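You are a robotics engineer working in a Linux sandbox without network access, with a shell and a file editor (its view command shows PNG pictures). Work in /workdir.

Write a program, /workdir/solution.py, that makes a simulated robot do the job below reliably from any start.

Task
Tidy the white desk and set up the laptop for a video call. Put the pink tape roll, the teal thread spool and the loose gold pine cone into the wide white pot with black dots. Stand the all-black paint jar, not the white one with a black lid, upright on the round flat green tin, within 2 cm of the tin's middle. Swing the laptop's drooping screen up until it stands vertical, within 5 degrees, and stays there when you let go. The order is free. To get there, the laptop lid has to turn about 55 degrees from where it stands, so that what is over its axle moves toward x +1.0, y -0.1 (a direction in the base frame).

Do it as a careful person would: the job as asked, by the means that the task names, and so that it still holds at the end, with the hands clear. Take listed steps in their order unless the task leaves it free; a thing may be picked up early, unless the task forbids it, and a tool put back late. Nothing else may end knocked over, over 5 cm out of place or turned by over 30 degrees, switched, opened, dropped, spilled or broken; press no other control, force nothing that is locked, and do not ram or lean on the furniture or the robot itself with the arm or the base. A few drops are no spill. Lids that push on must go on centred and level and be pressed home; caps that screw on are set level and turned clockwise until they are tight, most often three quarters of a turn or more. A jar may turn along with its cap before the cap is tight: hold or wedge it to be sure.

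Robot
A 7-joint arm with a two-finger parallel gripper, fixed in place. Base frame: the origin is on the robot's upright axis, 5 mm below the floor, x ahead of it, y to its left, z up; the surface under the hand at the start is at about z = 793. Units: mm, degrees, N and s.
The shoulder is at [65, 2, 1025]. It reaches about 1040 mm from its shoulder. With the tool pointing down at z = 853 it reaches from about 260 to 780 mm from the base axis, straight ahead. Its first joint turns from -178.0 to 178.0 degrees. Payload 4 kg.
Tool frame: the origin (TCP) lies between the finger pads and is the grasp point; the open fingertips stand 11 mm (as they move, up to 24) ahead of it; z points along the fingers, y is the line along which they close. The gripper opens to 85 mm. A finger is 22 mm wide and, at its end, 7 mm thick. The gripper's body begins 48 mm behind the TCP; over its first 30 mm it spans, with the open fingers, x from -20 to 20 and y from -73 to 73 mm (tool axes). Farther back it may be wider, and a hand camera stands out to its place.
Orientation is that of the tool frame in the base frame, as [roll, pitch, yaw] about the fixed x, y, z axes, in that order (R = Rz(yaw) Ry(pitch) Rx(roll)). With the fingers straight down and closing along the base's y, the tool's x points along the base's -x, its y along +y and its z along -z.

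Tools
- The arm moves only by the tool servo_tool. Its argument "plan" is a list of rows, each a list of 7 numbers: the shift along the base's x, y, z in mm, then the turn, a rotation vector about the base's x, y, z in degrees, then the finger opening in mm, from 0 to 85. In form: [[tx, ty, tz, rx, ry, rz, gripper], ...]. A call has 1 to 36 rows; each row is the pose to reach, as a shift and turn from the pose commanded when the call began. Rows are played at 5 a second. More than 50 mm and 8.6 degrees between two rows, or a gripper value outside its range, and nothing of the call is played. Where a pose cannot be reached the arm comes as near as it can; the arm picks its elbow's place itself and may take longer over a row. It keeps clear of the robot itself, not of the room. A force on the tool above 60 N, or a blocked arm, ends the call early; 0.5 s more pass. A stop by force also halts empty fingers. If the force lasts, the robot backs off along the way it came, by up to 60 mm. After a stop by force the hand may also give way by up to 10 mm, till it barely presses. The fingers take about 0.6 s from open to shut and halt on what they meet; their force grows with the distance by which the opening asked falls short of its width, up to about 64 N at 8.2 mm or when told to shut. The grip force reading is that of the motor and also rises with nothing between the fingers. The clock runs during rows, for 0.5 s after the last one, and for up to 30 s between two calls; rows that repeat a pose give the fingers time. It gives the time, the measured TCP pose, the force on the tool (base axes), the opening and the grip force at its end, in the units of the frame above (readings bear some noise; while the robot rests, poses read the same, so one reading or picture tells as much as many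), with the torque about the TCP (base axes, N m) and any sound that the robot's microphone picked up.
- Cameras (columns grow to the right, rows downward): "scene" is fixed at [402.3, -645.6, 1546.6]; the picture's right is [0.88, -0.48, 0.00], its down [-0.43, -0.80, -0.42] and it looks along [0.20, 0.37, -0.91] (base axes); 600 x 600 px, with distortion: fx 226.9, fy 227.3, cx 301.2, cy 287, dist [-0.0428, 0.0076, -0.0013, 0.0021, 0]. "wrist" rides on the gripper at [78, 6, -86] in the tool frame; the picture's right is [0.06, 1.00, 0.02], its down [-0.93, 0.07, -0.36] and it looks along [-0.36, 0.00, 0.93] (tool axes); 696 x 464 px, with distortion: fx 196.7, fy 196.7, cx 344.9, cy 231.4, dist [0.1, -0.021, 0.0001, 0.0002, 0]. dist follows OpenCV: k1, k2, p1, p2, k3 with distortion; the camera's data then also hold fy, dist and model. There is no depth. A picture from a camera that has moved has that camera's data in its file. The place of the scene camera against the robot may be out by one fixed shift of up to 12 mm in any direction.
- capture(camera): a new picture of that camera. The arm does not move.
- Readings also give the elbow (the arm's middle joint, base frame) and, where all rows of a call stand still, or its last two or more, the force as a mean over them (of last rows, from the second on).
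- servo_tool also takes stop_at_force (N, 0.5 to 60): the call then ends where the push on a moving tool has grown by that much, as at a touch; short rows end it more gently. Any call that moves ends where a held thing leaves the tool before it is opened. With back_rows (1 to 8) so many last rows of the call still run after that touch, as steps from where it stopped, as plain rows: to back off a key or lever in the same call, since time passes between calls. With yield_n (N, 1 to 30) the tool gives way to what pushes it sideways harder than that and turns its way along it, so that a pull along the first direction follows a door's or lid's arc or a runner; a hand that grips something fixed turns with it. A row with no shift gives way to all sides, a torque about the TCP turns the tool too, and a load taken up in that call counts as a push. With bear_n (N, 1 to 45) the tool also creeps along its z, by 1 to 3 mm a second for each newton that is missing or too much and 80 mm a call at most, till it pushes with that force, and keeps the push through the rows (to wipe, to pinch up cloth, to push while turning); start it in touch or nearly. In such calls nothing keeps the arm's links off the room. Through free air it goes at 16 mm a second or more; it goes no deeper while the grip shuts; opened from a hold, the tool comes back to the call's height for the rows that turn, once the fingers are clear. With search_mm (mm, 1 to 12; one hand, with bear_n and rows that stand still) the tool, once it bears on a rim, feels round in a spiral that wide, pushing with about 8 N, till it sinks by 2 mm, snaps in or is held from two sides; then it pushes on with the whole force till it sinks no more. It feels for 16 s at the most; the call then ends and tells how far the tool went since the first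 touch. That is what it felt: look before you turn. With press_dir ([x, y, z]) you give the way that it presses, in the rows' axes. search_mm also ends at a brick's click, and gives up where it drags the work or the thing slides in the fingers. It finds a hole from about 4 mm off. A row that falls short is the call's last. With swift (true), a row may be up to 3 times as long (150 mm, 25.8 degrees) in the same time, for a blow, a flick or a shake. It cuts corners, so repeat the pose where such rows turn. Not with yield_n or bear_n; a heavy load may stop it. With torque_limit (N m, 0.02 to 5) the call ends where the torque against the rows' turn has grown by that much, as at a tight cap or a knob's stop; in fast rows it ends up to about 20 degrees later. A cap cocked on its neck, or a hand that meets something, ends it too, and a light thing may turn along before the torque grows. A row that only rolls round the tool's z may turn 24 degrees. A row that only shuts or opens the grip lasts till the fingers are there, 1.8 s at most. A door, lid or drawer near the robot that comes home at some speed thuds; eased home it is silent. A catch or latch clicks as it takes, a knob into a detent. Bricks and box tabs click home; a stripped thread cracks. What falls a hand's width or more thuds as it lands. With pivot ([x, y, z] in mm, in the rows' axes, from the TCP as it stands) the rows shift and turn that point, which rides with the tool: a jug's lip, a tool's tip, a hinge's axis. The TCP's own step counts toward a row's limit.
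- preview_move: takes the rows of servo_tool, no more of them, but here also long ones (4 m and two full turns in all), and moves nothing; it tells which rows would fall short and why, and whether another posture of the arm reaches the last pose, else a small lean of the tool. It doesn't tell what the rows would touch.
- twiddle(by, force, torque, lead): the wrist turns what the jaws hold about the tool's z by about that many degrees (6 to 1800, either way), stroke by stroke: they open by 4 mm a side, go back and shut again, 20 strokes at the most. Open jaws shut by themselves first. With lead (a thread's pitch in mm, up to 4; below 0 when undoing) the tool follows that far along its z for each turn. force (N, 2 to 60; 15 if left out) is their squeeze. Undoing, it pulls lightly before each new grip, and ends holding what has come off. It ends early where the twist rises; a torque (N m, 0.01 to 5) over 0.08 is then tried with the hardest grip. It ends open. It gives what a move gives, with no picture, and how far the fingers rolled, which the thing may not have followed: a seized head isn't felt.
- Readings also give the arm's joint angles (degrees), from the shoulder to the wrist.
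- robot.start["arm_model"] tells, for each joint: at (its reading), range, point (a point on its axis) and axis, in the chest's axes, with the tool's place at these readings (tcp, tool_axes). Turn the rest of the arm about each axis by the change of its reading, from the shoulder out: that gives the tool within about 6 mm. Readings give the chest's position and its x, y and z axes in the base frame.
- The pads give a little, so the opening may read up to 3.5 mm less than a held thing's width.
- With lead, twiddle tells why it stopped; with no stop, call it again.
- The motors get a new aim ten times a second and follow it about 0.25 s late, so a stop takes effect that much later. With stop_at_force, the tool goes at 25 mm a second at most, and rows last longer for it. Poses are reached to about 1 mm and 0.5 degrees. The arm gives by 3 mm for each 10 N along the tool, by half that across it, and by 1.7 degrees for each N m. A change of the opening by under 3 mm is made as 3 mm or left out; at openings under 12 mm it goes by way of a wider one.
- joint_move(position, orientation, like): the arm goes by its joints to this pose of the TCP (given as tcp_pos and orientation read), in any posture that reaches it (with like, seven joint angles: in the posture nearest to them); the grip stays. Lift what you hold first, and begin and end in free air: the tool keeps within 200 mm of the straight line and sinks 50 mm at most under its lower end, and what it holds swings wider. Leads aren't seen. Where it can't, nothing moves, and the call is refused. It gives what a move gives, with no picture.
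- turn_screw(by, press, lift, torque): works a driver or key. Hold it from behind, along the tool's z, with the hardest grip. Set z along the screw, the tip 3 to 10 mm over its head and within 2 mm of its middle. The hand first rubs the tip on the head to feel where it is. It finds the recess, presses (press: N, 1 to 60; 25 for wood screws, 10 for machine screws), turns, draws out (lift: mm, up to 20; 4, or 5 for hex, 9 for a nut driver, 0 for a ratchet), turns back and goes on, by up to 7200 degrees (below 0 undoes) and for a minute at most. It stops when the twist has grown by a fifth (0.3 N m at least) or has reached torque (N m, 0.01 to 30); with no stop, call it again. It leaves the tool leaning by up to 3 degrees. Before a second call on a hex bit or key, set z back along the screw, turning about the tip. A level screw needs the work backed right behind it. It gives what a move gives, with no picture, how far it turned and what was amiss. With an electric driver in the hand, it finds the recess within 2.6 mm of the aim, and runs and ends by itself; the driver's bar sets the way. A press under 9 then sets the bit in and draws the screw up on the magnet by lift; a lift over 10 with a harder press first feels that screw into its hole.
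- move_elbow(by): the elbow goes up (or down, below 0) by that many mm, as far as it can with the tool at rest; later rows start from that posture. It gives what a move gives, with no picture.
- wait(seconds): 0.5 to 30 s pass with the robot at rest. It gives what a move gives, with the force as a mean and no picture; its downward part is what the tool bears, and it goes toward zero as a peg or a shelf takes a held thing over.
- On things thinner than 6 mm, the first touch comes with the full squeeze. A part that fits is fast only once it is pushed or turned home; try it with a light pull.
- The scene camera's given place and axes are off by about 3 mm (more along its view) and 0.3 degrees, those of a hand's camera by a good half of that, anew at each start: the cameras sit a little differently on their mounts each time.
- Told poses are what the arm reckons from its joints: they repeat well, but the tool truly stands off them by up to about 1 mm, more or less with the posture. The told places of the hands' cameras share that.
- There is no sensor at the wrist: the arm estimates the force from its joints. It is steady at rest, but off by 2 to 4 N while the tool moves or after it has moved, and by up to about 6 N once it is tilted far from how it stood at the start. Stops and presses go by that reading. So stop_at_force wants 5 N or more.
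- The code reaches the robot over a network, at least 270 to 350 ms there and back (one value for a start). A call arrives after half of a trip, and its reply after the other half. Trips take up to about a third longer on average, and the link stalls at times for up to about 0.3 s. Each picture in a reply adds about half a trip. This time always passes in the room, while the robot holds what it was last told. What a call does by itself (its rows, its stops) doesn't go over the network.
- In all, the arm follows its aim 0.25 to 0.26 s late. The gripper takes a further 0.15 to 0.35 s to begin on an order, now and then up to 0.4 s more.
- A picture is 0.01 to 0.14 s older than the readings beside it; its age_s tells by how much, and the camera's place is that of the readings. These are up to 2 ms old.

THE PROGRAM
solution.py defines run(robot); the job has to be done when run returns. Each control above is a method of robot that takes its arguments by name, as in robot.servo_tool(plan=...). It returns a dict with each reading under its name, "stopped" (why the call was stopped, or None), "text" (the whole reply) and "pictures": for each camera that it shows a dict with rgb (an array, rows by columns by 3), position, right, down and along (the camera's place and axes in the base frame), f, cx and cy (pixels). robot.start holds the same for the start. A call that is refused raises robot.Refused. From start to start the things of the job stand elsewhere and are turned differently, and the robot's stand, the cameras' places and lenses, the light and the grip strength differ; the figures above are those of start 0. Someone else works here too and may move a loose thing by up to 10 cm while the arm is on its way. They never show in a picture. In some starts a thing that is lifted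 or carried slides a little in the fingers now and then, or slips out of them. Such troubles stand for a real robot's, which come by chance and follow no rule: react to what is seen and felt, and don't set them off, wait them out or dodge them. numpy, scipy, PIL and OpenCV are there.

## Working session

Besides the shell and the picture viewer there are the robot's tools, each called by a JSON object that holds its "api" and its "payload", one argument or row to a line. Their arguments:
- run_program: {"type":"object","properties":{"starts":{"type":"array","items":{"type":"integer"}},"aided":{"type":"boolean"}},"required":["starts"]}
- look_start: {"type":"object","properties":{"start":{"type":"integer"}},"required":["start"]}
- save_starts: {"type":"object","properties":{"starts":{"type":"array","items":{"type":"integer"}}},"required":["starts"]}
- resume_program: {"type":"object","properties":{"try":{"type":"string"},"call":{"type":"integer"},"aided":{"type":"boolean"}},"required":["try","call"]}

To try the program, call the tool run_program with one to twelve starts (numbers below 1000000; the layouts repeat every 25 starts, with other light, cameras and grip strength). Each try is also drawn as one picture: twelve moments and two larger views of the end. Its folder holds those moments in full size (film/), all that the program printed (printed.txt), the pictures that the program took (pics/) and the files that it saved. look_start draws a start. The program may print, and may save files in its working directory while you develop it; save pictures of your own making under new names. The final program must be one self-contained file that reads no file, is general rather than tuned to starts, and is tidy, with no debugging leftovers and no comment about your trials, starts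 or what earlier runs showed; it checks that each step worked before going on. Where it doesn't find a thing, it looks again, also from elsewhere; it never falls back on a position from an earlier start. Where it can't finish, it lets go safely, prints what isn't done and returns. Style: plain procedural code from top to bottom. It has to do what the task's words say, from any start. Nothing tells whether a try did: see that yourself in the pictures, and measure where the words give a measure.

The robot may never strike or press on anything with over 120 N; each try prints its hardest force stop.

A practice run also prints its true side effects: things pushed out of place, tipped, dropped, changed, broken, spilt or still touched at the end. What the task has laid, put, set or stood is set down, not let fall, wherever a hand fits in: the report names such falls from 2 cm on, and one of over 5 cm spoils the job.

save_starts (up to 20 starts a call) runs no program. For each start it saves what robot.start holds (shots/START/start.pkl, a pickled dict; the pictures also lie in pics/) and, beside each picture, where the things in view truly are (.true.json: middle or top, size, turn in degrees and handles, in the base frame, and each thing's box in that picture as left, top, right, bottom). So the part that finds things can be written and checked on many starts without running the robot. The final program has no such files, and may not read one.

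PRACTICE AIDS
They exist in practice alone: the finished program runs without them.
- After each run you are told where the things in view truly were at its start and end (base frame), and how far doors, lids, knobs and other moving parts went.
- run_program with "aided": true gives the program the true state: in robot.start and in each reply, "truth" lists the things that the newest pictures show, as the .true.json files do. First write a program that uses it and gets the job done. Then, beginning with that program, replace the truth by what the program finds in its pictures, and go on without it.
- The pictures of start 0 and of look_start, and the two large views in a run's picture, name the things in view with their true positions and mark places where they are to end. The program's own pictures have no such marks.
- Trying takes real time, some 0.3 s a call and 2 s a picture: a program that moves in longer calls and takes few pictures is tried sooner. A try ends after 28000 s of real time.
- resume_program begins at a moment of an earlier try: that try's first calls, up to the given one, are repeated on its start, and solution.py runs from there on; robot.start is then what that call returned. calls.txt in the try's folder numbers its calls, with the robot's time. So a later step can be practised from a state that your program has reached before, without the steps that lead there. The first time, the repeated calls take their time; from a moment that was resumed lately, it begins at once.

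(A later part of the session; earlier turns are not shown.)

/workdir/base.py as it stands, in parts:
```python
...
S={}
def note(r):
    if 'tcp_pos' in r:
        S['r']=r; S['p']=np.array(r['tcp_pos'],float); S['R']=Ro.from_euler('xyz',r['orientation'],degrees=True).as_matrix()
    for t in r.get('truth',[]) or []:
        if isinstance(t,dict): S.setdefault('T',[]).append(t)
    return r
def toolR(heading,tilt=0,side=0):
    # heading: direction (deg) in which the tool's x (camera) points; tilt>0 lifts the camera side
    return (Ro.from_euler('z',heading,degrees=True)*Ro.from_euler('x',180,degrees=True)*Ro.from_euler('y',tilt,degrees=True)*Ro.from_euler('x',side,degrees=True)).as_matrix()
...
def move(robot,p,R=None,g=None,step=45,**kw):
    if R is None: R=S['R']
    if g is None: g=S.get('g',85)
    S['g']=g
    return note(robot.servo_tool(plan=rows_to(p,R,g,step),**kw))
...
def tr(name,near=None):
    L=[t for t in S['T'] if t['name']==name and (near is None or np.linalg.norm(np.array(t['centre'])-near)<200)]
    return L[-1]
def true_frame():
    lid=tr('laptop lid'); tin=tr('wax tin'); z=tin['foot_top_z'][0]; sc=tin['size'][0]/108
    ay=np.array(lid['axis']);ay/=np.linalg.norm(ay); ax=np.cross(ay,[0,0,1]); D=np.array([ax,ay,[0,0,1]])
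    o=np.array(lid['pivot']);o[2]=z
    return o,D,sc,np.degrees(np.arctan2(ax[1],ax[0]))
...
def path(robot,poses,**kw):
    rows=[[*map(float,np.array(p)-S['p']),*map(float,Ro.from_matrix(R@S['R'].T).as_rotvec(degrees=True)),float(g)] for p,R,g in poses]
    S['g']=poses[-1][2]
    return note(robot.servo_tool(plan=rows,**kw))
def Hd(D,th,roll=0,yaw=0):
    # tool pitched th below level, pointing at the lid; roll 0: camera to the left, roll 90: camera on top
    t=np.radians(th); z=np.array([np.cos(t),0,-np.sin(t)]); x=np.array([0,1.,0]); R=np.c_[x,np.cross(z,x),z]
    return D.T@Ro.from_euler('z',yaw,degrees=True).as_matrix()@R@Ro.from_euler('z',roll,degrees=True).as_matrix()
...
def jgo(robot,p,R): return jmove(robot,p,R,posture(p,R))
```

{"api": "run_program", "payload": {
  "starts": [25,100,6],
  "aided": true
}}

```text
start 25: the program ran to its end; ended at 76 s after 23 calls; force stops 0; side effects: none; picture: runs/022_start25/film.png
truly, at the start (base frame, mm): paper tape roll middle [416.0, 48.0, 801.0], turned 151.0 degrees; polka dot pot middle [432.0, -683.0, 858.0], turned 84.0 degrees; thread spool middle [372.0, 181.0, 822.0], turned 11.0 degrees; pine cone middle [494.0, 121.0, 826.0], turned 2.0 degrees; chalk paint pot middle [444.0, 203.0, 832.0], turned 153.0 degrees; wax tin middle [546.0, 240.0, 817.0], turned -107.0 degrees; laptop lid middle [636.0, -223.0, 974.0], turned to 35.0 degrees (shut 0.0, open 125.0); chalk paint pot middle [656.0, 146.0, 832.0], turned -91.0 degrees
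truly, at the end (base frame, mm): paper tape roll middle [416.0, 48.0, 801.0], turned 151.0 degrees; polka dot pot middle [432.0, -683.0, 858.0], turned 84.0 degrees; thread spool middle [372.0, 181.0, 822.0], turned 11.0 degrees; pine cone middle [494.0, 121.0, 826.0], turned 2.0 degrees; chalk paint pot middle [444.0, 203.0, 832.0], turned 153.0 degrees; wax tin middle [546.0, 240.0, 817.0], turned -107.0 degrees; laptop lid middle [761.0, -236.0, 1034.0], turned to 82.8 degrees (shut 0.0, open 125.0); laptop riser middle [609.0, -221.0, 831.0], turned -95.0 degrees; laptop middle [636.0, -228.0, 879.0], turned -94.0 degrees; note slip middle [403.0, -81.0, 793.0], its own corners [[362.0, -15.0, 793.0], [360.0, -146.0, 793.0], [444.0, -147.0, 793.0], [446.0, -16.0, 793.0]], 100% lying open; note slip middle [400.0, -228.0, 793.0], its own corners [[355.0, -165.0, 793.0], [362.0, -296.0, 793.0], [446.0, -291.0, 793.0], [439.0, -160.0, 793.0]], 100% lying open; chalk paint pot middle [656.0, 146.0, 832.0], turned -91.0 degrees; bead jar middle [801.0, 38.0, 865.0], turned -74.0 degrees; note slip middle [398.0, -375.0, 793.0], its own corners [[348.0, -315.0, 793.0], [364.0, -445.0, 793.0], [447.0, -435.0, 793.0], [431.0, -305.0, 793.0]], 100% lying open; arm lamp middle [772.0, 117.0, 1069.0], turned -91.0 degrees; arm lamp switch middle [830.0, 174.0, 824.0], turned to -9.0 degrees (shut -9.0, open 9.0)
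truly, parts that move: laptop lid turns from 0 (shut) to 125 (open) degrees: 35 at the start, 35 to 82.9 on the way, 82.8 at the end; laptop power key slides from 0 (shut) to 3 (open) mm: -0 at the start, -0 to -0 on the way, -0 at the end; arm lamp switch turns from -9 (shut) to 9 (open) degrees: -9 at the start, -9 to -9 on the way, -9 at the end
in th 46.4 a 35.0 l 154 w 58.9 [-169  101   11] [0 0 0] yaw 0.0 [-2  1  1] T -0.0 [ 22   1 128   2 -14] 
bear th 44.1 a 35.0 l 157 w 70.4 [-170  100    4] [0 0 0] yaw 0.0 [-18   0  43] T 0.4 [ 24   1 131   2 -20] 
end th 61.0 a 43.8 l 188 w 64.9 [-171   99    1] [ 4 -1  0] yaw -0.6 [-11   0  41] T 0.2 [ 24  -3 112   4  15] 
off th 63.1 a 43.8 l 183 w 59.6 [-175   99    7] [ 4 -1  0] yaw -0.6 [0 0 1] T 0.1 [ 23  -3 110   4  19] 
in th 50.4 a 43.8 l 166 w 92.4 [-171  100   10] [ 4 -1  0] yaw -0.6 [-2  1 -1] T -0.5 [ 22   0 123  -3  -5] 
bear th 48.3 a 43.7 l 168 w 102.4 [-170  100    3] [ 4 -1  0] yaw -0.6 [-17   2  42] T 0.6 [ 23   0 126  -2 -11] 
end th 86.2 a 66.6 l 260 w 74.2 [-170  101   -4] [ 9 -3  0] yaw -1.2 [-2  2 42] T 0.5 [37  2 79 -1 60] 
off th 87.4 a 66.6 l 256 w 76.2 [-177  100    1] [ 9 -3  0] yaw -1.2 [-1  0  0] T -0.2 [36  2 79 -1 62] 
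lean 23.420175395872523 rb 172.0
in th 91.3 a 66.6 l 274 w 53.1 [-172  135   10] [ 9 -3  0] yaw -1.2 [-1  0  0] T -0.2 [ 46 -26  69  -5  73] 
bear th 90.4 a 66.5 l 283 w 57.2 [-172  135    0] [ 9 -3  0] yaw -1.2 [-13  -1  42] T -0.2 [ 46 -26  70  -5  71] 
cmd 113.0 th 107.7 a 82.9 l 337 w 41.7 [-169  136    1] [27 -1  0] yaw 1.7 [0 2 4] T -0.0 [ 64 -21  34  -3 105] row 24: the arm was blocked (
end th 100.8 a 82.8 l 329 w 79.2 [-170  136    1] [27 -1  0] yaw 1.7 [-10   0  42] T 0.2 [ 57 -22  48  -3  92] 
off th 101.3 a 82.8 l 321 w 78.0 [-169  136    9] [27 -1  0] yaw 1.7 [1 2 0] T 0.2 [ 57 -23  47  -3  94] 
final th 101.0 a 82.8 l 292 w 155.4 [-239  139   49] [27 -1  0] yaw 1.7 [1 2 0] T 0.3 [ 45 -25  65  -4  88]

start 100: the program ran to its end; ended at 78 s after 23 calls; force stops 1, the hardest at 60 N; side effects: laptop was pushed out of place; picture: runs/022_start100/film.png
truly, at the start (base frame, mm): paper tape roll middle [416.0, 48.0, 801.0], turned 151.0 degrees; polka dot pot middle [432.0, -683.0, 858.0], turned 84.0 degrees; thread spool middle [372.0, 181.0, 822.0], turned 11.0 degrees; pine cone middle [494.0, 121.0, 826.0], turned 2.0 degrees; chalk paint pot middle [444.0, 203.0, 832.0], turned 153.0 degrees; wax tin middle [546.0, 240.0, 817.0], turned -107.0 degrees; laptop lid middle [636.0, -223.0, 974.0], turned to 35.0 degrees (shut 0.0, open 125.0); note slip middle [403.0, -81.0, 793.0], its own corners [[362.0, -15.0, 793.0], [360.0, -146.0, 793.0], [444.0, -147.0, 793.0], [446.0, -16.0, 793.0]], 100% lying open; laptop middle [610.0, -221.0, 879.0], turned -95.0 degrees; note slip middle [400.0, -228.0, 793.0], its own corners [[355.0, -165.0, 793.0], [362.0, -296.0, 793.0], [446.0, -291.0, 793.0], [439.0, -160.0, 793.0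]], 100% lying open; laptop riser middle [608.0, -221.0, 831.0], turned -95.0 degrees; laptop power key middle [485.0, -395.0, 889.0], slid to -0.0 (shut 0.0, open 3.0)
truly, at the end (base frame, mm): paper tape roll middle [416.0, 48.0, 801.0], turned 151.0 degrees; polka dot pot middle [432.0, -683.0, 858.0], turned 84.0 degrees; thread spool middle [372.0, 181.0, 822.0], turned 11.0 degrees; pine cone middle [494.0, 121.0, 826.0], turned 2.0 degrees; chalk paint pot middle [444.0, 203.0, 832.0], turned 153.0 degrees; wax tin middle [546.0, 240.0, 817.0], turned -107.0 degrees; laptop lid middle [774.0, -228.0, 1030.0], turned to 75.3 degrees (shut 0.0, open 125.0); laptop riser middle [608.0, -221.0, 831.0], turned -95.0 degrees; laptop middle [667.0, -235.0, 879.0], turned -86.0 degrees; note slip middle [403.0, -81.0, 793.0], its own corners [[362.0, -15.0, 793.0], [360.0, -146.0, 793.0], [444.0, -147.0, 793.0], [446.0, -16.0, 793.0]], 100% lying open; note slip middle [400.0, -228.0, 793.0], its own corners [[355.0, -165.0, 793.0], [362.0, -296.0, 793.0], [446.0, -291.0, 793.0], [439.0, -160.0, 793.0]], 100% lying open; bead jar middle [801.0, 38.0, 865.0], turned -74.0 degrees; chalk paint pot middle [656.0, 146.0, 832.0], turned -91.0 degrees; laptop power key middle [570.0, -425.0, 889.0], slid to -0.0 (shut 0.0, open 3.0); note slip middle [398.0, -375.0, 793.0], its own corners [[348.0, -315.0, 793.0], [364.0, -445.0, 793.0], [447.0, -435.0, 793.0], [431.0, -305.0, 793.0]], 100% lying open; arm lamp middle [772.0, 117.0, 1069.0], turned -91.0 degrees
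truly, parts that move: laptop lid turns from 0 (shut) to 125 (open) degrees: 35 at the start, 35 to 75.3 on the way, 75.3 at the end; laptop power key slides from 0 (shut) to 3 (open) mm: -0 at the start, -0 to -0 on the way, -0 at the end; arm lamp switch turns from -9 (shut) to 9 (open) degrees: -9 at the start, -9 to -9 on the way, -9 at the end
in th 46.7 a 35.0 l 154 w 58.3 [-170  100   11] [0 0 0] yaw 0.0 [ 2  0 -1] T 0.2 [ 22   3 128   4 -13] 
bear th 43.9 a 35.0 l 157 w 70.8 [-169  100    3] [ 2 -1  0] yaw 0.0 [-12   0  42] T 0.7 [ 24   4 130   4 -21] 
end th 60.2 a 43.5 l 185 w 69.2 [-174  101    1] [14 -5  0] yaw -1.2 [ 2  0 41] T 0.5 [ 24  -4 112   6  14] 
off th 63.5 a 43.5 l 184 w 62.2 [-180   99    4] [ 8 -1  0] yaw -0.6 [ 1 -1  0] T 0.4 [ 24  -4 110   6  20] 
in th 49.3 a 43.5 l 164 w 93.6 [-170  100   11] [ 8 -1  0] yaw -0.6 [1 0 0] T 0.3 [ 22   0 124   0  -7] 
bear th 46.8 a 43.5 l 165 w 105.3 [-170  101    4] [11 -3  0] yaw -0.6 [-12   0  42] T 0.9 [ 24   1 126   0 -13] 
end th 85.4 a 65.6 l 257 w 75.0 [-172  101   -3] [17 -6  0] yaw -1.8 [ 3  1 42] T 0.5 [37  0 79  0 59] 
off th 87.3 a 65.6 l 254 w 73.2 [-178  101    2] [14 -5  0] yaw -1.2 [1 0 1] T 0.4 [37  0 78  0 62] 
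lean 24.862964140184733 rb 172.0
in th 89.9 a 65.6 l 274 w 54.7 [-172  135   11] [14 -5  0] yaw -1.2 [2 1 2] T 0.6 [ 47 -28  69  -5  72] 
bear th 89.3 a 65.6 l 283 w 58.6 [-173  136    1] [14 -5  0] yaw -1.2 [-11   2  42] T 0.5 [ 47 -28  70  -4  70] 
cmd 113.0 th 101.2 a 75.3 l 321 w 44.9 [-172  136    2] [57 13  0] yaw 8.6 [2 2 2] T 0.4 [ 64 -23  34  -2 102] row 24: the force on the tool
end th 94.4 a 75.3 l 310 w 79.4 [-173  136    1] [57 13  0] yaw 8.6 [-8  3 42] T 0.5 [ 57 -24  48  -2  89] 
off th 94.7 a 75.3 l 301 w 78.4 [-173  136   10] [57 13  0] yaw 8.6 [2 2 2] T 0.5 [ 57 -25  47  -2  91] 
final th 94.6 a 75.3 l 263 w 151.7 [-242  148   50] [57 13  0] yaw 8.6 [2 2 3] T 0.3 [ 45 -27  65  -4  86]

start 6: the program ran to its end; ended at 77 s after 23 calls; force stops 0; side effects: none; picture: runs/022_start6/film.png
truly, at the start (base frame, mm): paper tape roll middle [400.0, 7.0, 789.0], turned -127.0 degrees; polka dot pot middle [404.0, -703.0, 847.0], turned -171.0 degrees; thread spool middle [550.0, 107.0, 810.0], turned 3.0 degrees; pine cone middle [475.0, 50.0, 815.0], turned -154.0 degrees; chalk paint pot middle [407.0, 192.0, 820.0], turned 67.0 degrees; wax tin middle [552.0, 198.0, 805.0], turned -5.0 degrees; laptop lid middle [631.0, -256.0, 963.0], turned to 35.0 degrees (shut 0.0, open 125.0)
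truly, at the end (base frame, mm): paper tape roll middle [400.0, 7.0, 789.0], turned -127.0 degrees; polka dot pot middle [404.0, -703.0, 847.0], turned -171.0 degrees; thread spool middle [550.0, 107.0, 810.0], turned 3.0 degrees; pine cone middle [475.0, 50.0, 815.0], turned -154.0 degrees; chalk paint pot middle [407.0, 192.0, 820.0], turned 67.0 degrees; wax tin middle [552.0, 198.0, 805.0], turned -5.0 degrees; laptop lid middle [762.0, -278.0, 1021.0], turned to 80.3 degrees (shut 0.0, open 125.0); laptop riser middle [603.0, -251.0, 820.0], turned -101.0 degrees; laptop middle [645.0, -264.0, 868.0], turned -97.0 degrees; note slip middle [413.0, -92.0, 782.0], its own corners [[379.0, -22.0, 781.0], [364.0, -152.0, 781.0], [447.0, -161.0, 782.0], [462.0, -32.0, 781.0]], 100% lying open; note slip middle [396.0, -237.0, 782.0], its own corners [[357.0, -170.0, 781.0], [351.0, -300.0, 781.0], [435.0, -304.0, 782.0], [441.0, -174.0, 782.0]], 100% lying open; chalk paint pot middle [686.0, 107.0, 820.0], turned -97.0 degrees; bead jar middle [814.0, 1.0, 853.0], turned -79.0 degrees; note slip middle [379.0, -382.0, 782.0], its own corners [[336.0, -318.0, 781.0], [339.0, -448.0, 782.0], [422.0, -446.0, 781.0], [419.0, -316.0, 782.0]], 100% lying open; arm lamp middle [797.0, 68.0, 1056.0], turned -97.0 degrees; arm lamp switch middle [860.0, 118.0, 812.0], turned to -9.0 degrees (shut -9.0, open 9.0)
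truly, parts that move: laptop lid turns from 0 (shut) to 125 (open) degrees: 35 at the start, 35 to 80.3 on the way, 80.3 at the end; laptop power key slides from 0 (shut) to 3 (open) mm: -0 at the start, -0 to -0 on the way, -0 at the end; arm lamp switch turns from -9 (shut) to 9 (open) degrees: -9 at the start, -9 to -9 on the way, -9 at the end
in th 46.0 a 35.0 l 151 w 60.5 [-169  100   11] [0 0 0] yaw 0.0 [ 0 -1  0] T -0.2 [ 24   2 127   2 -16] 
bear th 43.4 a 35.0 l 154 w 74.0 [-170   99    2] [ 3 -1  0] yaw -0.6 [-13   0  42] T 0.2 [ 27   2 129   3 -23] 
end th 60.3 a 44.1 l 186 w 68.8 [-169   98    0] [11 -3  0] yaw -1.1 [ 0  1 42] T 0.2 [ 27  -4 110   5  13] 
off th 63.6 a 44.1 l 185 w 64.3 [-178   99    2] [ 7 -2  0] yaw -0.6 [ 0  1 -1] T -0.1 [ 26  -4 109   5  19] 
in th 49.8 a 44.1 l 163 w 92.8 [-168   99   11] [ 7 -2  0] yaw -0.6 [-2 -2 -1] T -0.4 [ 25   0 121  -1  -6] 
bear th 47.3 a 44.1 l 166 w 106.4 [-168   98    2] [10 -3  0] yaw -1.1 [-16   1  42] T 0.1 [ 27   0 124  -1 -13] 
end th 85.8 a 67.0 l 259 w 76.2 [-167   99   -5] [15 -4  0] yaw -1.7 [ 4  1 41] T 0.4 [40  0 76  0 60] 
off th 87.9 a 67.0 l 257 w 74.7 [-175   99    0] [13 -4  0] yaw -1.1 [ 0 -1  0] T -0.1 [40  0 76  0 62] 
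lean 24.077475884320314 rb 170.4074074074074
in th 91.1 a 67.0 l 273 w 55.2 [-170  133   11] [13 -4  0] yaw -1.1 [-2 -1  1] T -0.4 [ 49 -28  66  -3  72] 
bear th 90.2 a 67.0 l 283 w 59.5 [-170  133    0] [13 -4  0] yaw -1.1 [-14  -2  42] T -0.4 [ 50 -29  68  -3  70] 
cmd 112.9 th 105.4 a 80.3 l 330 w 42.4 [-167  133    1] [41  4  0] yaw 4.1 [-4 -2  3] T -0.6 [ 67 -24  28  -1 105] row 24: the arm was blocked (
end th 98.0 a 80.3 l 320 w 80.6 [-168  133    0] [41  4  0] yaw 4.1 [-12   0  42] T -0.2 [ 60 -25  45  -1  90] 
off th 98.6 a 80.3 l 312 w 79.7 [-169  134    9] [41  4  0] yaw 4.1 [-1  0 -1] T -0.3 [ 59 -25  44  -1  92] 
final th 98.4 a 80.3 l 279 w 154.8 [-238  140   49] [41  4  0] yaw 4.1 [0 0 1] T 0.1 [ 47 -27  63  -3  86]
```

```bash
cd /workdir && for d in 016_start100 017_start100 017_start6 018_start100 018_start6; do echo == $d; cut -c1-130 runs/$d/printed.txt | tail -n 17; done
```

```text
== 016_start100
chest axes: [[1.0, 0.0, 0.0012], [0.0, 1.0, -0.0003], [-0.0012, 0.0003, 1.0]]
0 th 44.6 a 34.9 l 161 w 65.0 [-164   69    3] [ 3 -1  0] [-12   0  45] T [0.3 0.8 0.5] [ 25   3 128   4 -19] 
1 th 46.6 a 34.9 l 163 w 59.2 [-164   69    3] [ 3 -1  0] [-12   0  45] T [0.3 0.9 0.4] [ 24   2 126   4 -14] 
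2 th 48.6 a 34.9 l 166 w 53.8 [-164   69    3] [ 3 -1  0] [-9  1 43] T [0.3 0.8 0.3] [ 24   1 124   5 -10] 
3 th 50.6 a 34.8 l 168 w 47.1 [-163   69    3] [ 3 -1  0] [-11   0  45] T [0.3 0.7 0.3] [ 24   1 122   5  -6] 
4 th 52.6 a 34.8 l 170 w 41.5 [-163   69    2] [ 3 -1  0] [-10   0  45] T [0.4 0.6 0.4] [ 24   0 120   5  -1] 
5 th 52.8 a 34.8 l 170 w 40.6 [-163   69    2] [ 3 -1  0] [-13   1  42] T [-0.2 -1.   0.3] [ 24  -1 120   5  -1] 
6 th 52.8 a 34.8 l 170 w 40.2 [-163   69    2] [ 6 -1  0] [-10   0  42] T [-0.2 -1.4  0.4] [ 24   0 119   5   0] 
7 th 53.0 a 34.9 l 170 w 40.2 [-162   70    2] [ 6 -2  0] [-12   1  43] T [-0.3 -1.9  0.4] [ 24  -1 119   6   0] 
8 th 54.3 a 35.8 l 173 w 40.4 [-162   70    2] [ 6 -2  0] [-1 -1 46] T [-0.5 -3.   0.3] [ 24  -2 117   6   3] 
9 th 56.3 a 37.0 l 177 w 40.0 [-162   70    2] [ 6 -2  0] [ 1  0 44] T [-0.7 -3.1  0.3] [ 24  -2 115   6   6] 
10 th 57.9 a 38.1 l 180 w 40.0 [-162   70    1] [ 6 -2  0] [ 1  0 45] T [-0.5 -3.1  0.3] [ 25  -3 113   5  10] 
11 th 60.1 a 39.6 l 185 w 40.0 [-162   70    1] [ 6 -2  0] [ 1 -1 44] T [-0.4 -3.5  0.4] [ 25  -3 111   5  14] 
12 th 61.5 a 40.6 l 188 w 40.4 [-162   70    1] [ 6 -2  0] [ 1  0 44] T [-0.4 -3.6  0.4] [ 26  -4 109   5  17] 
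13 th 63.7 a 42.1 l 192 w 40.1 [-162   70    0] [ 6 -2  0] [ 2  1 46] T [-0.5 -3.6  0.3] [ 26  -4 106   5  21] 
14 th 65.8 a 43.6 l 197 w 40.1 [-162   71    0] [ 9 -3  0] [-9  2 45] T [-0.4 -2.8  0. ] [ 27  -4 103   4  25] 
15 th 67.8 a 44.9 l 201 w 39.1 [-161   70    0] [ 9 -3  0] [-9  1 45] T [-0.1 -2.8  0.2] [ 28  -5 101   4  29] 
== 017_start100
in th 45.9 a 35.0 l 155 w 58.3 [-167   70   11] [0 0] [ 2  0 -2] T 0.2 [  0 128   0 -15] 
end th 62.7 a 40.9 l 188 w 41.2 [-165   70    0] [ 8 -3] [ 1  1 45] T -3.7 [ -3 108   1  19] 
in th 46.0 a 40.9 l 159 w 87.3 [-167   70   11] [ 4 -1] [1 0 0] T 0.3 [  0 127   0 -14] 
end th 79.3 a 57.6 l 236 w 57.7 [-165   69   -3] [14 -5] [-5  3 45] T -2.9 [-1 86  1 49] 
in th 78.0 a 57.5 l 220 w 61.5 [-167   69   11] [ 5 -2] [ 1 -1  0] T 0.3 [-2 89  1 48] 
1 th 83.2 a 57.5 l 240 w 42.3 [-166   71   -3] [ 6 -3] [-11   2  45] T 0.6 [-2 82  1 55] 
3 th 86.6 a 59.9 l 248 w 38.2 [-166   71   -4] [18 -5] [-1  2  4] T 0.2 [-2 75  1 62] row 6: the arm was blocked (h
5 th 89.1 a 62.1 l 254 w 39.2 [-168   70   -4] [ 33 -10] [0 1 4] T 0.3 [-2 67  1 69] row 6: the arm was blocked; t
7 th 91.4 a 64.1 l 260 w 37.0 [-168   70   -4] [ 44 -13] [0 1 5] T 0.3 [-2 60  2 75] row 6: the arm was blocked (h
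9 th 93.5 a 64.7 l 263 w 37.6 [-175   67   -3] [ 63 -16] [0 1 2] T 0.1 [-2 51  2 82] row 6: the arm was blocked (h
end th 93.5 a 64.7 l 263 w 37.6 [-175   67   -3] [ 63 -16] [0 1 2] T 0.1 [-2 51  2 82] row 6: the arm was blocked (h
== 017_start6
in th 45.5 a 35.0 l 152 w 58.7 [-166   70   11] [0 0] [-1  0 -1] T -0.3 [  1 126   1 -16] 
end th 62.9 a 40.8 l 186 w 41.4 [-165   67   -1] [ 9 -2] [-6 -1 45] T -3.9 [ -3 106   2  18] 
in th 45.6 a 40.8 l 156 w 87.0 [-166   69   11] [3 0] [-1  0 -1] T -0.3 [  2 126   2 -16] 
end th 82.0 a 59.3 l 241 w 53.8 [-163   70   -4] [13 -5] [-8  1 46] T -3.5 [-2 80  2 54] 
in th 80.0 a 59.3 l 224 w 60.9 [-165   70   11] [ 5 -3] [-1  0  1] T -0.2 [-1 85  1 51] 
1 th 84.6 a 59.2 l 243 w 43.6 [-164   71   -5] [ 8 -4] [-12   0  46] T -0.2 [-2 78  0 57] 
3 th 89.0 a 62.2 l 253 w 37.8 [-164   71   -5] [15 -5] [ 2  5 46] T -0.2 [-2 70  0 66] 
5 th 94.4 a 67.5 l 268 w 36.6 [-165   71   -5] [16 -5] [ 2  0 46] T -0.6 [-1 61  1 76] 
6 th 96.5 a 69.7 l 274 w 36.1 [-165   70   -4] [21 -6] [-1  0  3] T -0.3 [-1 56  1 81] row 6: the arm was blocked (h
7 th 96.8 a 69.8 l 275 w 35.7 [-165   70   -5] [30 -7] [ 1  6 42] T -0.5 [-2 51  1 83] 
8 th 97.6 a 69.9 l 276 w 36.8 [-169   68   -4] [42 -9] [-4  0  3] T -0.6 [-2 46  2 86] row 6: the arm was blocked (h
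9 th 98.0 a 69.9 l 276 w 35.0 [-170   66   -4] [50 -9] [ 0  5 38] T -0.5 [-2 41  2 90] 
10 th 99.5 a 69.9 l 278 w 34.4 [-177   62   -4] [61 -8] [0 1 2] T -0.1 [-2 35  2 95] row 6: the arm was blocked (h
11 th 99.8 a 70.0 l 278 w 33.6 [-177   61   -4] [68 -8] [-2  1 36] T -0.8 [-2 28  2 99] 
12 th 101.4 a 70.1 l 275 w 27.5 [-177   61    0] [73 -7] [ 0 -1  2] T -0.2 [ -2  17   2 106] row 6: the arm was blocked (h
end th 101.4 a 70.1 l 275 w 27.5 [-177   61    0] [73 -7] [ 0 -1  2] T -0.2 [ -2  17   2 106] row 6: the arm was blocked (h
== 018_start100
  File "solution.py", line 77, in run
    move(robot,*way[0],step=30); jgo(robot,*way[0][:2]); st('pre',0)
                                 ~~~^^^^^^^^^^^^^^^^^^^
  File "solution.py", line 53, in jgo
    def jgo(robot,p,R): return jmove(robot,p,R,posture(p,R))
                               ~~~~~^^^^^^^^^^^^^^^^^^^^^^^^
  File "solution.py", line 24, in jmove
    return note(robot.joint_move(position=[float(x) for x in p],orientation=[float(x) for x in Ro.from_matrix(R).as_euler('xyz',de
                ~~~~~~~~~~~~~~~~^^^^^^^^^^^^^^^^^^^^^^^^^^^^^^^^^^^^^^^^^^^^^^^^^^^^^^^^^^^^^^^^^^^^^^^^^^^^^^^^^^^^^^^^^^^^^^^^^^
           ~~~~~~~~~~~~^^
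Refused: it found no way there; nothing moved
== 018_start6
  File "solution.py", line 77, in run
    move(robot,*way[0],step=30); jgo(robot,*way[0][:2]); st('pre',0)
                                 ~~~^^^^^^^^^^^^^^^^^^^
  File "solution.py", line 53, in jgo
    def jgo(robot,p,R): return jmove(robot,p,R,posture(p,R))
                               ~~~~~^^^^^^^^^^^^^^^^^^^^^^^^
  File "solution.py", line 24, in jmove
    return note(robot.joint_move(position=[float(x) for x in p],orientation=[float(x) for x in Ro.from_matrix(R).as_euler('xyz',de
                ~~~~~~~~~~~~~~~~^^^^^^^^^^^^^^^^^^^^^^^^^^^^^^^^^^^^^^^^^^^^^^^^^^^^^^^^^^^^^^^^^^^^^^^^^^^^^^^^^^^^^^^^^^^^^^^^^^
           ~~~~~~~~~~~~^^
Refused: it found no way there; nothing moved
```

```bash
cd /workdir && cat > e23.py <<'E'
TIP=np.array([0,0,24.])
def rot(axis,deg): return Ro.from_rotvec(np.array(axis,float)*deg,degrees=True).as_matrix()
def run(robot):
    r=note(robot.start)
    o,D0,sc,yaw0=true_frame(); piv0=np.array(tr('laptop lid')['pivot']); L=284*sc
    def st(n,show=True):
        D=true_frame()[1]
        t=tr('laptop lid'); z=D@S['R'][:,2]; tip=D@(S['p']+S['R']@TIP-t['pivot']); th=np.arctan2(-z[2],z[0]); a=np.radians(t['now'])
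        F=D@S['r']['ft_force']; T=D@(S['r']['torque']+np.cross(-S['R']@TIP/1000,S['r']['ft_force']))
        if show or S['r']['stopped']: print(n,'th %.1f a %.1f'%(np.degrees(th),t['now']),tip.round().astype(int),(D0@(t['pivot']-piv0)).round().astype(int),'yaw %.1f'%(true_frame()[3]-yaw0),F.round().astype(int),np.round(S['r']['joint angles']).astype(int)[1:6],(S['r']['stopped'] or ''))
        return np.degrees(th)
    def pitch_for(a,rb,l,w,clear=0): return a+np.degrees(np.arcsin((rb*np.sin(np.radians(a))-clear)/np.hypot(l,w))-np.arctan2(w,l))
    jgo(robot,np.array([420,-140,1180])@D0,toolR(yaw0,30)); move(robot,S['p'],None,0)
    lag=5
    for kind in 'ABPCC':
        o,D,sc,yaw=true_frame(); piv=np.array(tr('laptop lid')['pivot']); an=tr('laptop lid')['now']; a=np.radians(an); E=L*np.array([np.cos(a),np.sin(a)])
        if np.linalg.norm(piv-piv0)>48: print('abort'); return
        if an>87: break
        if kind=='P':
            R=Hd(D,an); p=piv-R[:,2]*(L-14)
            move(robot,p-R[:,2]*70-D[0]*40,R,50,step=30); jgo(robot,p-R[:,2]*70,R); move(robot,p,R,50,step=15); move(robot,p,R,2); st('pinch %.1f'%S['r']['finger_gap'])
            Z=rot([0,0,1],yaw0-yaw); p=piv0-D0[0]*35+Z@(p-piv); R=Z@R
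            move(robot,p,R,2,step=6); st('pulled'); move(robot,p,R,50); move(robot,p-R[:,2]*60,R,50,step=20); move(robot,S['p']-D0[0]*120,R,0,step=30); st('free')
            continue
        rb,y0,head,wc,lean,N={'A':(172*sc,100*sc,130,60,0,42),'B':(172*sc,100*sc,50,91,0,42),'C':(110,192*sc+6,50,0,18,36)}[kind]
        if kind=='C':
            for rb in range(115,70,-5):
                th1=pitch_for(89,rb,181,80.6)+lag
                w=piv+np.array([-rb-15-317*np.cos(np.radians(th1)),y0-103,317*np.sin(np.radians(th1))])@D
                if np.linalg.norm(w-[60,0,1025])<700: break
            print('rb',rb,np.linalg.norm(w-[60,0,1025]).round(),'lag',lag)
        T0=piv+np.array([-rb,y0,0])@D; az=yaw if kind=='C' else np.degrees(np.arctan2(T0[1]-1.3,T0[0]-60)); U=np.array([np.cos(np.radians(az)),np.sin(np.radians(az)),0]); AX=np.cross([0,0,1],U)
        def pose(u,h,th):
            R=rot(AX,th-90)@rot(U,lean)@toolR(az+head); return T0+U*(rb-u)/(U@D[0])+[0,0,h]-R@TIP,R,0
        if kind=='C':
            th0=pitch_for(an,rb,181,80.6,16)
            way=[pose(rb+120*(1-f),11+80*(1-f),th0) for f in np.linspace(0,1,10)]
        else:
            e=E-[rb,11]; d=np.linalg.norm(e); th0=np.degrees(np.arctan2(e[1],e[0])-np.arcsin(wc/d)); l0=np.sqrt(d*d-wc*wc)
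            way=[]
            for f in np.linspace(0,1,16):
                th=88+(th0-88)*f**1.5; t=np.radians(th); q=E+np.array([np.sin(t),-np.cos(t)])*(wc+15*(1-f*f))-l0*f*np.array([np.cos(t),np.sin(t)])
                way.append(pose(q[0],max(q[1],11),th))
            l,w=(208,38)
            d=np.hypot(l,w); th1=np.degrees(np.arccos((L*L-d*d-rb*rb)/(2*d*rb))-np.arctan2(w,l))+3
            if kind=='B': th1=pitch_for(64,rb,183,80.6)+7
        move(robot,*way[0],step=30); st('pre',0)
        if kind!='C': jgo(robot,*way[0][:2])
        path(robot,way[1:]); st('in',kind=='C')
        kw=dict(bear_n=N,press_dir=[0,0,-1])
        def turn(angs,pull):
            note(robot.servo_tool(plan=[[*map(float,-U*t),*map(float,AX*x),0] for x,t in zip(angs,pull)],pivot=[float(x) for x in S['R']@TIP],**kw))
        note(robot.servo_tool(plan=[[0,0,0,0,0,0,0]]*8,**kw)); st('bear',kind=='C')
        d=th1-th0; k=np.arange(1,37)
        turn(np.interp(k,[0,26,28,36],[0,d,d,d-14]),np.interp(k,[0,8,28,36],[0,15,15,8] if kind=='C' else [0,8,8,5]))
        st('end')
        if kind!='A': lag=th1-pitch_for(tr('laptop lid')['now'],rb,182,80.6); print('lag',lag)
        note(robot.servo_tool(plan=[[0,0,7.*i,0,0,0,0] for i in(1,2,3,4,5,6)])); st('off')
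        move(robot,S['p']+[0,0,60]-U*70,step=20); st('out',0)
        if kind=='B': move(robot,S['p']+[0,0,170]-U*20)
    st('final')
E
cat base.py e23.py > solution.py
```

```text
(no output)
```

{"api": "run_program", "payload": {
  "starts": [25,100,6],
  "aided": true
}}

```text
start 25: the program ran to its end; ended at 109 s after 37 calls; force stops 1, the hardest at 65 N; side effects: none; picture: runs/023_start25/film.png
truly, at the start (base frame, mm): paper tape roll middle [416.0, 48.0, 801.0], turned 151.0 degrees; polka dot pot middle [432.0, -683.0, 858.0], turned 84.0 degrees; thread spool middle [372.0, 181.0, 822.0], turned 11.0 degrees; pine cone middle [494.0, 121.0, 826.0], turned 2.0 degrees; chalk paint pot middle [444.0, 203.0, 832.0], turned 153.0 degrees; wax tin middle [546.0, 240.0, 817.0], turned -107.0 degrees; laptop lid middle [636.0, -223.0, 974.0], turned to 35.0 degrees (shut 0.0, open 125.0); chalk paint pot middle [656.0, 146.0, 832.0], turned -91.0 degrees
truly, at the end (base frame, mm): paper tape roll middle [416.0, 48.0, 801.0], turned 151.0 degrees; polka dot pot middle [432.0, -683.0, 858.0], turned 84.0 degrees; thread spool middle [372.0, 181.0, 822.0], turned 11.0 degrees; pine cone middle [494.0, 121.0, 826.0], turned 2.0 degrees; chalk paint pot middle [444.0, 203.0, 832.0], turned 153.0 degrees; wax tin middle [546.0, 240.0, 817.0], turned -107.0 degrees; laptop lid middle [735.0, -233.0, 1035.0], turned to 89.8 degrees (shut 0.0, open 125.0); laptop middle [594.0, -212.0, 879.0], turned -98.0 degrees; chalk paint pot middle [656.0, 146.0, 832.0], turned -91.0 degrees; bead jar middle [801.0, 38.0, 865.0], turned -74.0 degrees; note slip middle [403.0, -81.0, 793.0], its own corners [[362.0, -15.0, 793.0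], [360.0, -146.0, 793.0], [444.0, -147.0, 793.0], [446.0, -16.0, 793.0]], 100% lying open; arm lamp middle [772.0, 117.0, 1069.0], turned -91.0 degrees; note slip middle [400.0, -228.0, 793.0], its own corners [[355.0, -165.0, 793.0], [362.0, -296.0, 793.0], [446.0, -291.0, 793.0], [439.0, -160.0, 793.0]], 100% lying open; pine cone topiary middle [745.0, 271.0, 925.0], turned -77.0 degrees; acrylic paint bottle middle [832.0, -67.0, 1337.0], turned -123.0 degrees; chalk paint pot middle [843.0, 16.0, 1325.0], turned -131.0 degrees
truly, parts that move: laptop lid turns from 0 (shut) to 125 (open) degrees: 35 at the start, 35 to 89.8 on the way, 89.8 at the end; laptop power key slides from 0 (shut) to 3 (open) mm: -0 at the start, -0 to -0 on the way, -0 at the end; arm lamp switch turns from -9 (shut) to 9 (open) degrees: -9 at the start, -9 to -9 on the way, -9 at the end
end th 62.1 a 43.1 [-175  100    1] [1 0 0] yaw 0.0 [-14   1  43] [ 23  -4 112   4  16] 
off th 63.9 a 43.1 [-178  100   15] [1 0 0] yaw 0.0 [-1  1  0] [ 22  -5 110   4  22] 
end th 82.1 a 63.9 [-169   99   -3] [1 0 0] yaw 0.0 [-1  1 42] [33  1 87  0 52] 
lag 6.954179064897701
off th 83.8 a 63.9 [-178  101    9] [1 0 0] yaw 0.0 [0 1 0] [32  1 86 -1 56] 
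pinch 8.4 th 64.0 a 63.9 [-109    0  222] [1 0 0] yaw 0.0 [ 0 -1 -1] [24 -1 65 -9 66] 
pulled th 63.5 a 63.8 [-109    0  222] [-30   2   0] yaw 0.6 [ 7 -1  0] [ 20  -2  72 -10  64] 
free th 63.8 a 63.8 [-258    0  275] [-31   2   0] yaw 0.6 [ 0  0 -2] [  1   0  85 -14  72] 
rb 115 669.0 lag 6.954179064897701
in th 66.2 a 63.8 [-114  198   11] [-31   2   0] yaw 0.6 [-2 -1  2] [ 29  -9 101 -32  34] 
bear th 65.1 a 63.8 [-114  197    2] [-31   2   0] yaw 0.6 [-10   0  36] [ 30 -10 103 -34  31] 
end th 93.4 a 82.0 [-134  194   -1] [-25   2   0] yaw -1.2 [-9 -1 38] [ 43   2  70 -19  73] 
lag 14.411889920203592
off th 94.0 a 82.0 [-135  194   17] [-25   2   0] yaw -1.2 [-1  1 -1] [ 42   2  68 -19  76] 
rb 95 700.0 lag 14.411889920203592
in th 81.1 a 82.0 [-94 199  10] [-25   2   0] yaw -1.2 [-1  1  1] [ 39  -1  77 -22  59] 
bear th 80.1 a 82.0 [-94 199   0] [-25   2   0] yaw -1.2 [-10   0  36] [ 39  -1  79 -22  56] 
end th 98.3 a 89.7 [-106  197    0] [-17   0   0] yaw -2.9 [-2  1  6] [ 53   1  50 -18  87] stopped in row 30: the force on the tool passed its limit at 65 N (the readings are from after the stop); the commanded pose is now the measured one
lag 13.734091887990473
off th 99.2 a 89.8 [-110  196   39] [-16   0   0] yaw -3.5 [-1  1  1] [ 52   1  44 -18  93] 
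final th 99.2 a 89.8 [-180  193  100] [-16   0   0] yaw -3.5 [0 1 0] [ 39   0  60 -17  92]

start 100: the program ran to its end; ended at 113 s after 37 calls; force stops 0; side effects: none; picture: runs/023_start100/film.png
truly, at the start (base frame, mm): paper tape roll middle [416.0, 48.0, 801.0], turned 151.0 degrees; polka dot pot middle [432.0, -683.0, 858.0], turned 84.0 degrees; thread spool middle [372.0, 181.0, 822.0], turned 11.0 degrees; pine cone middle [494.0, 121.0, 826.0], turned 2.0 degrees; chalk paint pot middle [444.0, 203.0, 832.0], turned 153.0 degrees; wax tin middle [546.0, 240.0, 817.0], turned -107.0 degrees; laptop lid middle [636.0, -223.0, 974.0], turned to 35.0 degrees (shut 0.0, open 125.0); note slip middle [403.0, -81.0, 793.0], its own corners [[362.0, -15.0, 793.0], [360.0, -146.0, 793.0], [444.0, -147.0, 793.0], [446.0, -16.0, 793.0]], 100% lying open; laptop middle [610.0, -221.0, 879.0], turned -95.0 degrees; note slip middle [400.0, -228.0, 793.0], its own corners [[355.0, -165.0, 793.0], [362.0, -296.0, 793.0], [446.0, -291.0, 793.0], [439.0, -160.0, 793.0]], 100% lying open; laptop riser middle [608.0, -221.0, 831.0], turned -95.0 degrees; laptop power key middle [485.0, -395.0, 889.0], slid to -0.0 (shut 0.0, open 3.0)
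truly, at the end (base frame, mm): paper tape roll middle [416.0, 48.0, 801.0], turned 151.0 degrees; polka dot pot middle [432.0, -683.0, 858.0], turned 84.0 degrees; thread spool middle [372.0, 181.0, 822.0], turned 11.0 degrees; pine cone middle [494.0, 121.0, 826.0], turned 2.0 degrees; chalk paint pot middle [444.0, 203.0, 832.0], turned 153.0 degrees; wax tin middle [546.0, 240.0, 817.0], turned -107.0 degrees; laptop lid middle [735.0, -234.0, 1035.0], turned to 86.8 degrees (shut 0.0, open 125.0); laptop middle [602.0, -213.0, 879.0], turned -99.0 degrees; chalk paint pot middle [656.0, 146.0, 832.0], turned -91.0 degrees; bead jar middle [801.0, 38.0, 865.0], turned -74.0 degrees; note slip middle [403.0, -81.0, 793.0], its own corners [[362.0, -15.0, 793.0], [360.0, -146.0, 793.0], [444.0, -147.0, 793.0], [446.0, -16.0, 793.0]], 100% lying open; arm lamp middle [772.0, 117.0, 1069.0], turned -91.0 degrees; note slip middle [400.0, -228.0, 793.0], its own corners [[355.0, -165.0, 793.0], [362.0, -296.0, 793.0], [446.0, -291.0, 793.0], [439.0, -160.0, 793.0]], 100% lying open; arm lamp switch middle [830.0, 174.0, 824.0], turned to -9.0 degrees (shut -9.0, open 9.0); pine cone topiary middle [745.0, 271.0, 925.0], turned -77.0 degrees; arm lamp plug middle [967.0, -7.0, 929.0], turned -91.0 degrees
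truly, parts that move: laptop lid turns from 0 (shut) to 125 (open) degrees: 35 at the start, 35 to 86.8 on the way, 86.8 at the end; laptop power key slides from 0 (shut) to 3 (open) mm: -0 at the start, -0 to -0 on the way, -0 at the end; arm lamp switch turns from -9 (shut) to 9 (open) degrees: -9 at the start, -9 to -9 on the way, -9 at the end
end th 61.1 a 41.6 [-184  102    1] [14 -6  0] yaw -1.2 [-2 -2 42] [ 24  -4 113   5  15] 
off th 63.8 a 41.5 [-192  102   12] [12 -5  0] yaw -1.2 [ 1 -1  0] [ 22  -5 110   5  21] 
end th 81.3 a 63.1 [-170  101   -3] [16 -7  0] yaw -1.2 [ 3 -1 43] [34  1 85  0 52] 
lag 8.24067152478645
off th 83.5 a 63.1 [-179  100    8] [13 -5  0] yaw -1.2 [2 1 1] [34  0 83  0 56] 
pinch 8.5 th 63.2 a 63.1 [-112    0  220] [13 -5  0] yaw -1.2 [ 3 -1  2] [25  0 64 -9 66] 
pulled th 62.6 a 63.0 [-112    1  220] [-31   1   0] yaw 0.6 [7 1 1] [ 18  -1  74 -11  62] 
free th 63.1 a 63.0 [-260   -1  272] [-33   1   0] yaw 0.0 [2 1 0] [  0   2  87 -16  71] 
rb 115 674.0 lag 8.24067152478645
in th 65.0 a 63.0 [-115  197   11] [-33   1   0] yaw 0.0 [3 1 1] [ 28  -9 103 -34  32] 
bear th 64.0 a 63.0 [-115  197    2] [-33   1   0] yaw 0.0 [-9  1 36] [ 29 -11 104 -36  29] 
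end th 93.9 a 85.9 [-142  194   -1] [-15  -1   0] yaw -1.8 [ 2  0 37] [ 44   3  68 -20  74] 
lag 11.508372843479108
off th 95.3 a 85.9 [-147  195   16] [-16  -1   0] yaw -1.8 [1 2 1] [ 43   2  66 -19  78] 
rb 100 699.0 lag 11.508372843479108
in th 86.8 a 85.9 [-99 199  11] [-16  -1   0] yaw -1.8 [2 1 1] [ 44   1  67 -20  70] 
bear th 86.1 a 85.9 [-99 198   0] [-16  -1   0] yaw -1.8 [-9  0 35] [ 44   1  69 -20  67] 
end th 91.5 a 86.8 [-116  195   -1] [-8 -3  0] yaw -4.0 [ 6  2 36] [ 47   1  62 -19  75] 
lag 13.791752714167487
off th 93.5 a 86.8 [-122  194   14] [-9 -2  0] yaw -4.0 [2 3 2] [ 47   1  59 -19  79] 
final th 93.3 a 86.8 [-192  191   74] [-9 -2  0] yaw -4.0 [1 2 1] [ 34   0  72 -18  79]

start 6: the program ran to its end; ended at 111 s after 37 calls; force stops 0; side effects: none; picture: runs/023_start6/film.png
truly, at the start (base frame, mm): paper tape roll middle [400.0, 7.0, 789.0], turned -127.0 degrees; polka dot pot middle [404.0, -703.0, 847.0], turned -171.0 degrees; thread spool middle [550.0, 107.0, 810.0], turned 3.0 degrees; pine cone middle [475.0, 50.0, 815.0], turned -154.0 degrees; chalk paint pot middle [407.0, 192.0, 820.0], turned 67.0 degrees; wax tin middle [552.0, 198.0, 805.0], turned -5.0 degrees; laptop lid middle [631.0, -256.0, 963.0], turned to 35.0 degrees (shut 0.0, open 125.0)
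truly, at the end (base frame, mm): paper tape roll middle [400.0, 7.0, 789.0], turned -127.0 degrees; polka dot pot middle [404.0, -703.0, 847.0], turned -171.0 degrees; thread spool middle [550.0, 107.0, 810.0], turned 3.0 degrees; pine cone middle [475.0, 50.0, 815.0], turned -154.0 degrees; chalk paint pot middle [407.0, 192.0, 820.0], turned 67.0 degrees; wax tin middle [552.0, 198.0, 805.0], turned -5.0 degrees; laptop lid middle [732.0, -273.0, 1023.0], turned to 91.8 degrees (shut 0.0, open 125.0); laptop middle [590.0, -238.0, 868.0], turned -104.0 degrees; laptop riser middle [603.0, -251.0, 820.0], turned -101.0 degrees; chalk paint pot middle [686.0, 107.0, 820.0], turned -97.0 degrees; bead jar middle [814.0, 1.0, 853.0], turned -79.0 degrees; note slip middle [413.0, -92.0, 782.0], its own corners [[379.0, -22.0, 781.0], [364.0, -152.0, 781.0], [447.0, -161.0, 782.0], [462.0, -32.0, 781.0]], 100% lying open; arm lamp middle [797.0, 68.0, 1056.0], turned -97.0 degrees; note slip middle [396.0, -237.0, 782.0], its own corners [[357.0, -170.0, 781.0], [351.0, -300.0, 781.0], [435.0, -304.0, 782.0], [441.0, -174.0, 782.0]], 100% lying open; arm lamp switch middle [860.0, 118.0, 812.0], turned to -9.0 degrees (shut -9.0, open 9.0); pine cone topiary middle [799.0, 224.0, 913.0], turned -108.0 degrees
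truly, parts that move: laptop lid turns from 0 (shut) to 125 (open) degrees: 35 at the start, 35 to 91.8 on the way, 91.8 at the end; laptop power key slides from 0 (shut) to 3 (open) mm: -0 at the start, -0 to -0 on the way, -0 at the end; arm lamp switch turns from -9 (shut) to 9 (open) degrees: -9 at the start, -9 to -9 on the way, -9 at the end
end th 61.4 a 43.0 [-175  100    0] [ 8 -3  0] yaw -0.6 [-4  0 41] [ 26  -4 111   4  15] 
off th 64.1 a 43.0 [-180   99   10] [4 0 0] yaw 0.0 [ 1  1 -1] [ 25  -5 108   5  21] 
end th 81.0 a 63.5 [-169   99   -4] [ 7 -2  0] yaw -0.6 [ 2  1 43] [35  0 86  0 50] 
lag 7.596795875749024
off th 83.2 a 63.4 [-176   99    6] [4 0 0] yaw 0.0 [-1 -1  1] [35  0 84  0 54] 
pinch 8.4 th 63.4 a 63.4 [-109   -1  217] [4 0 0] yaw 0.0 [ 3 -1  1] [25 -1 66 -8 63] 
pulled th 63.2 a 63.3 [-109   -2  217] [-34   3   0] yaw 0.0 [5 0 1] [20 -2 75 -9 60] 
free th 63.2 a 63.3 [-257   -3  270] [-34   3   0] yaw 0.0 [ 0  1 -2] [  0   0  89 -13  67] 
rb 115 679.0 lag 7.596795875749024
in th 65.4 a 63.3 [-114  196   11] [-34   3   0] yaw 0.0 [-1  1  1] [ 31  -9 101 -34  30] 
bear th 64.3 a 63.3 [-114  196    1] [-34   3   0] yaw 0.0 [-15   0  36] [ 32 -11 103 -35  27] 
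end th 93.4 a 81.6 [-135  194   -2] [-24   2   0] yaw -1.7 [-4  0 37] [ 46   3  68 -21  73] 
lag 15.494685575612252
off th 94.6 a 81.6 [-139  194   15] [-24   2   0] yaw -1.7 [-1  0 -1] [ 45   3  66 -20  76] 
rb 75 704.0 lag 15.494685575612252
in th 74.9 a 81.6 [-75 197  11] [-24   2   0] yaw -1.7 [0 0 0] [ 40  -1  78 -24  50] 
bear th 74.0 a 81.6 [-73 197  -1] [-24   2   0] yaw -1.7 [-10  -3  36] [ 41  -2  80 -25  48] 
end th 87.0 a 91.8 [-89 194  -1] [-14   1   0] yaw -4.0 [ 4  2 38] [ 49   1  61 -21  69] 
lag 12.693067920975707
off th 89.4 a 91.8 [-95 193   9] [-18   2   0] yaw -3.5 [-2 -1  0] [ 49   2  59 -20  73] 
final th 89.3 a 91.8 [-165  191   69] [-18   2   0] yaw -3.5 [-1 -1  1] [ 36   1  72 -19  73]
```

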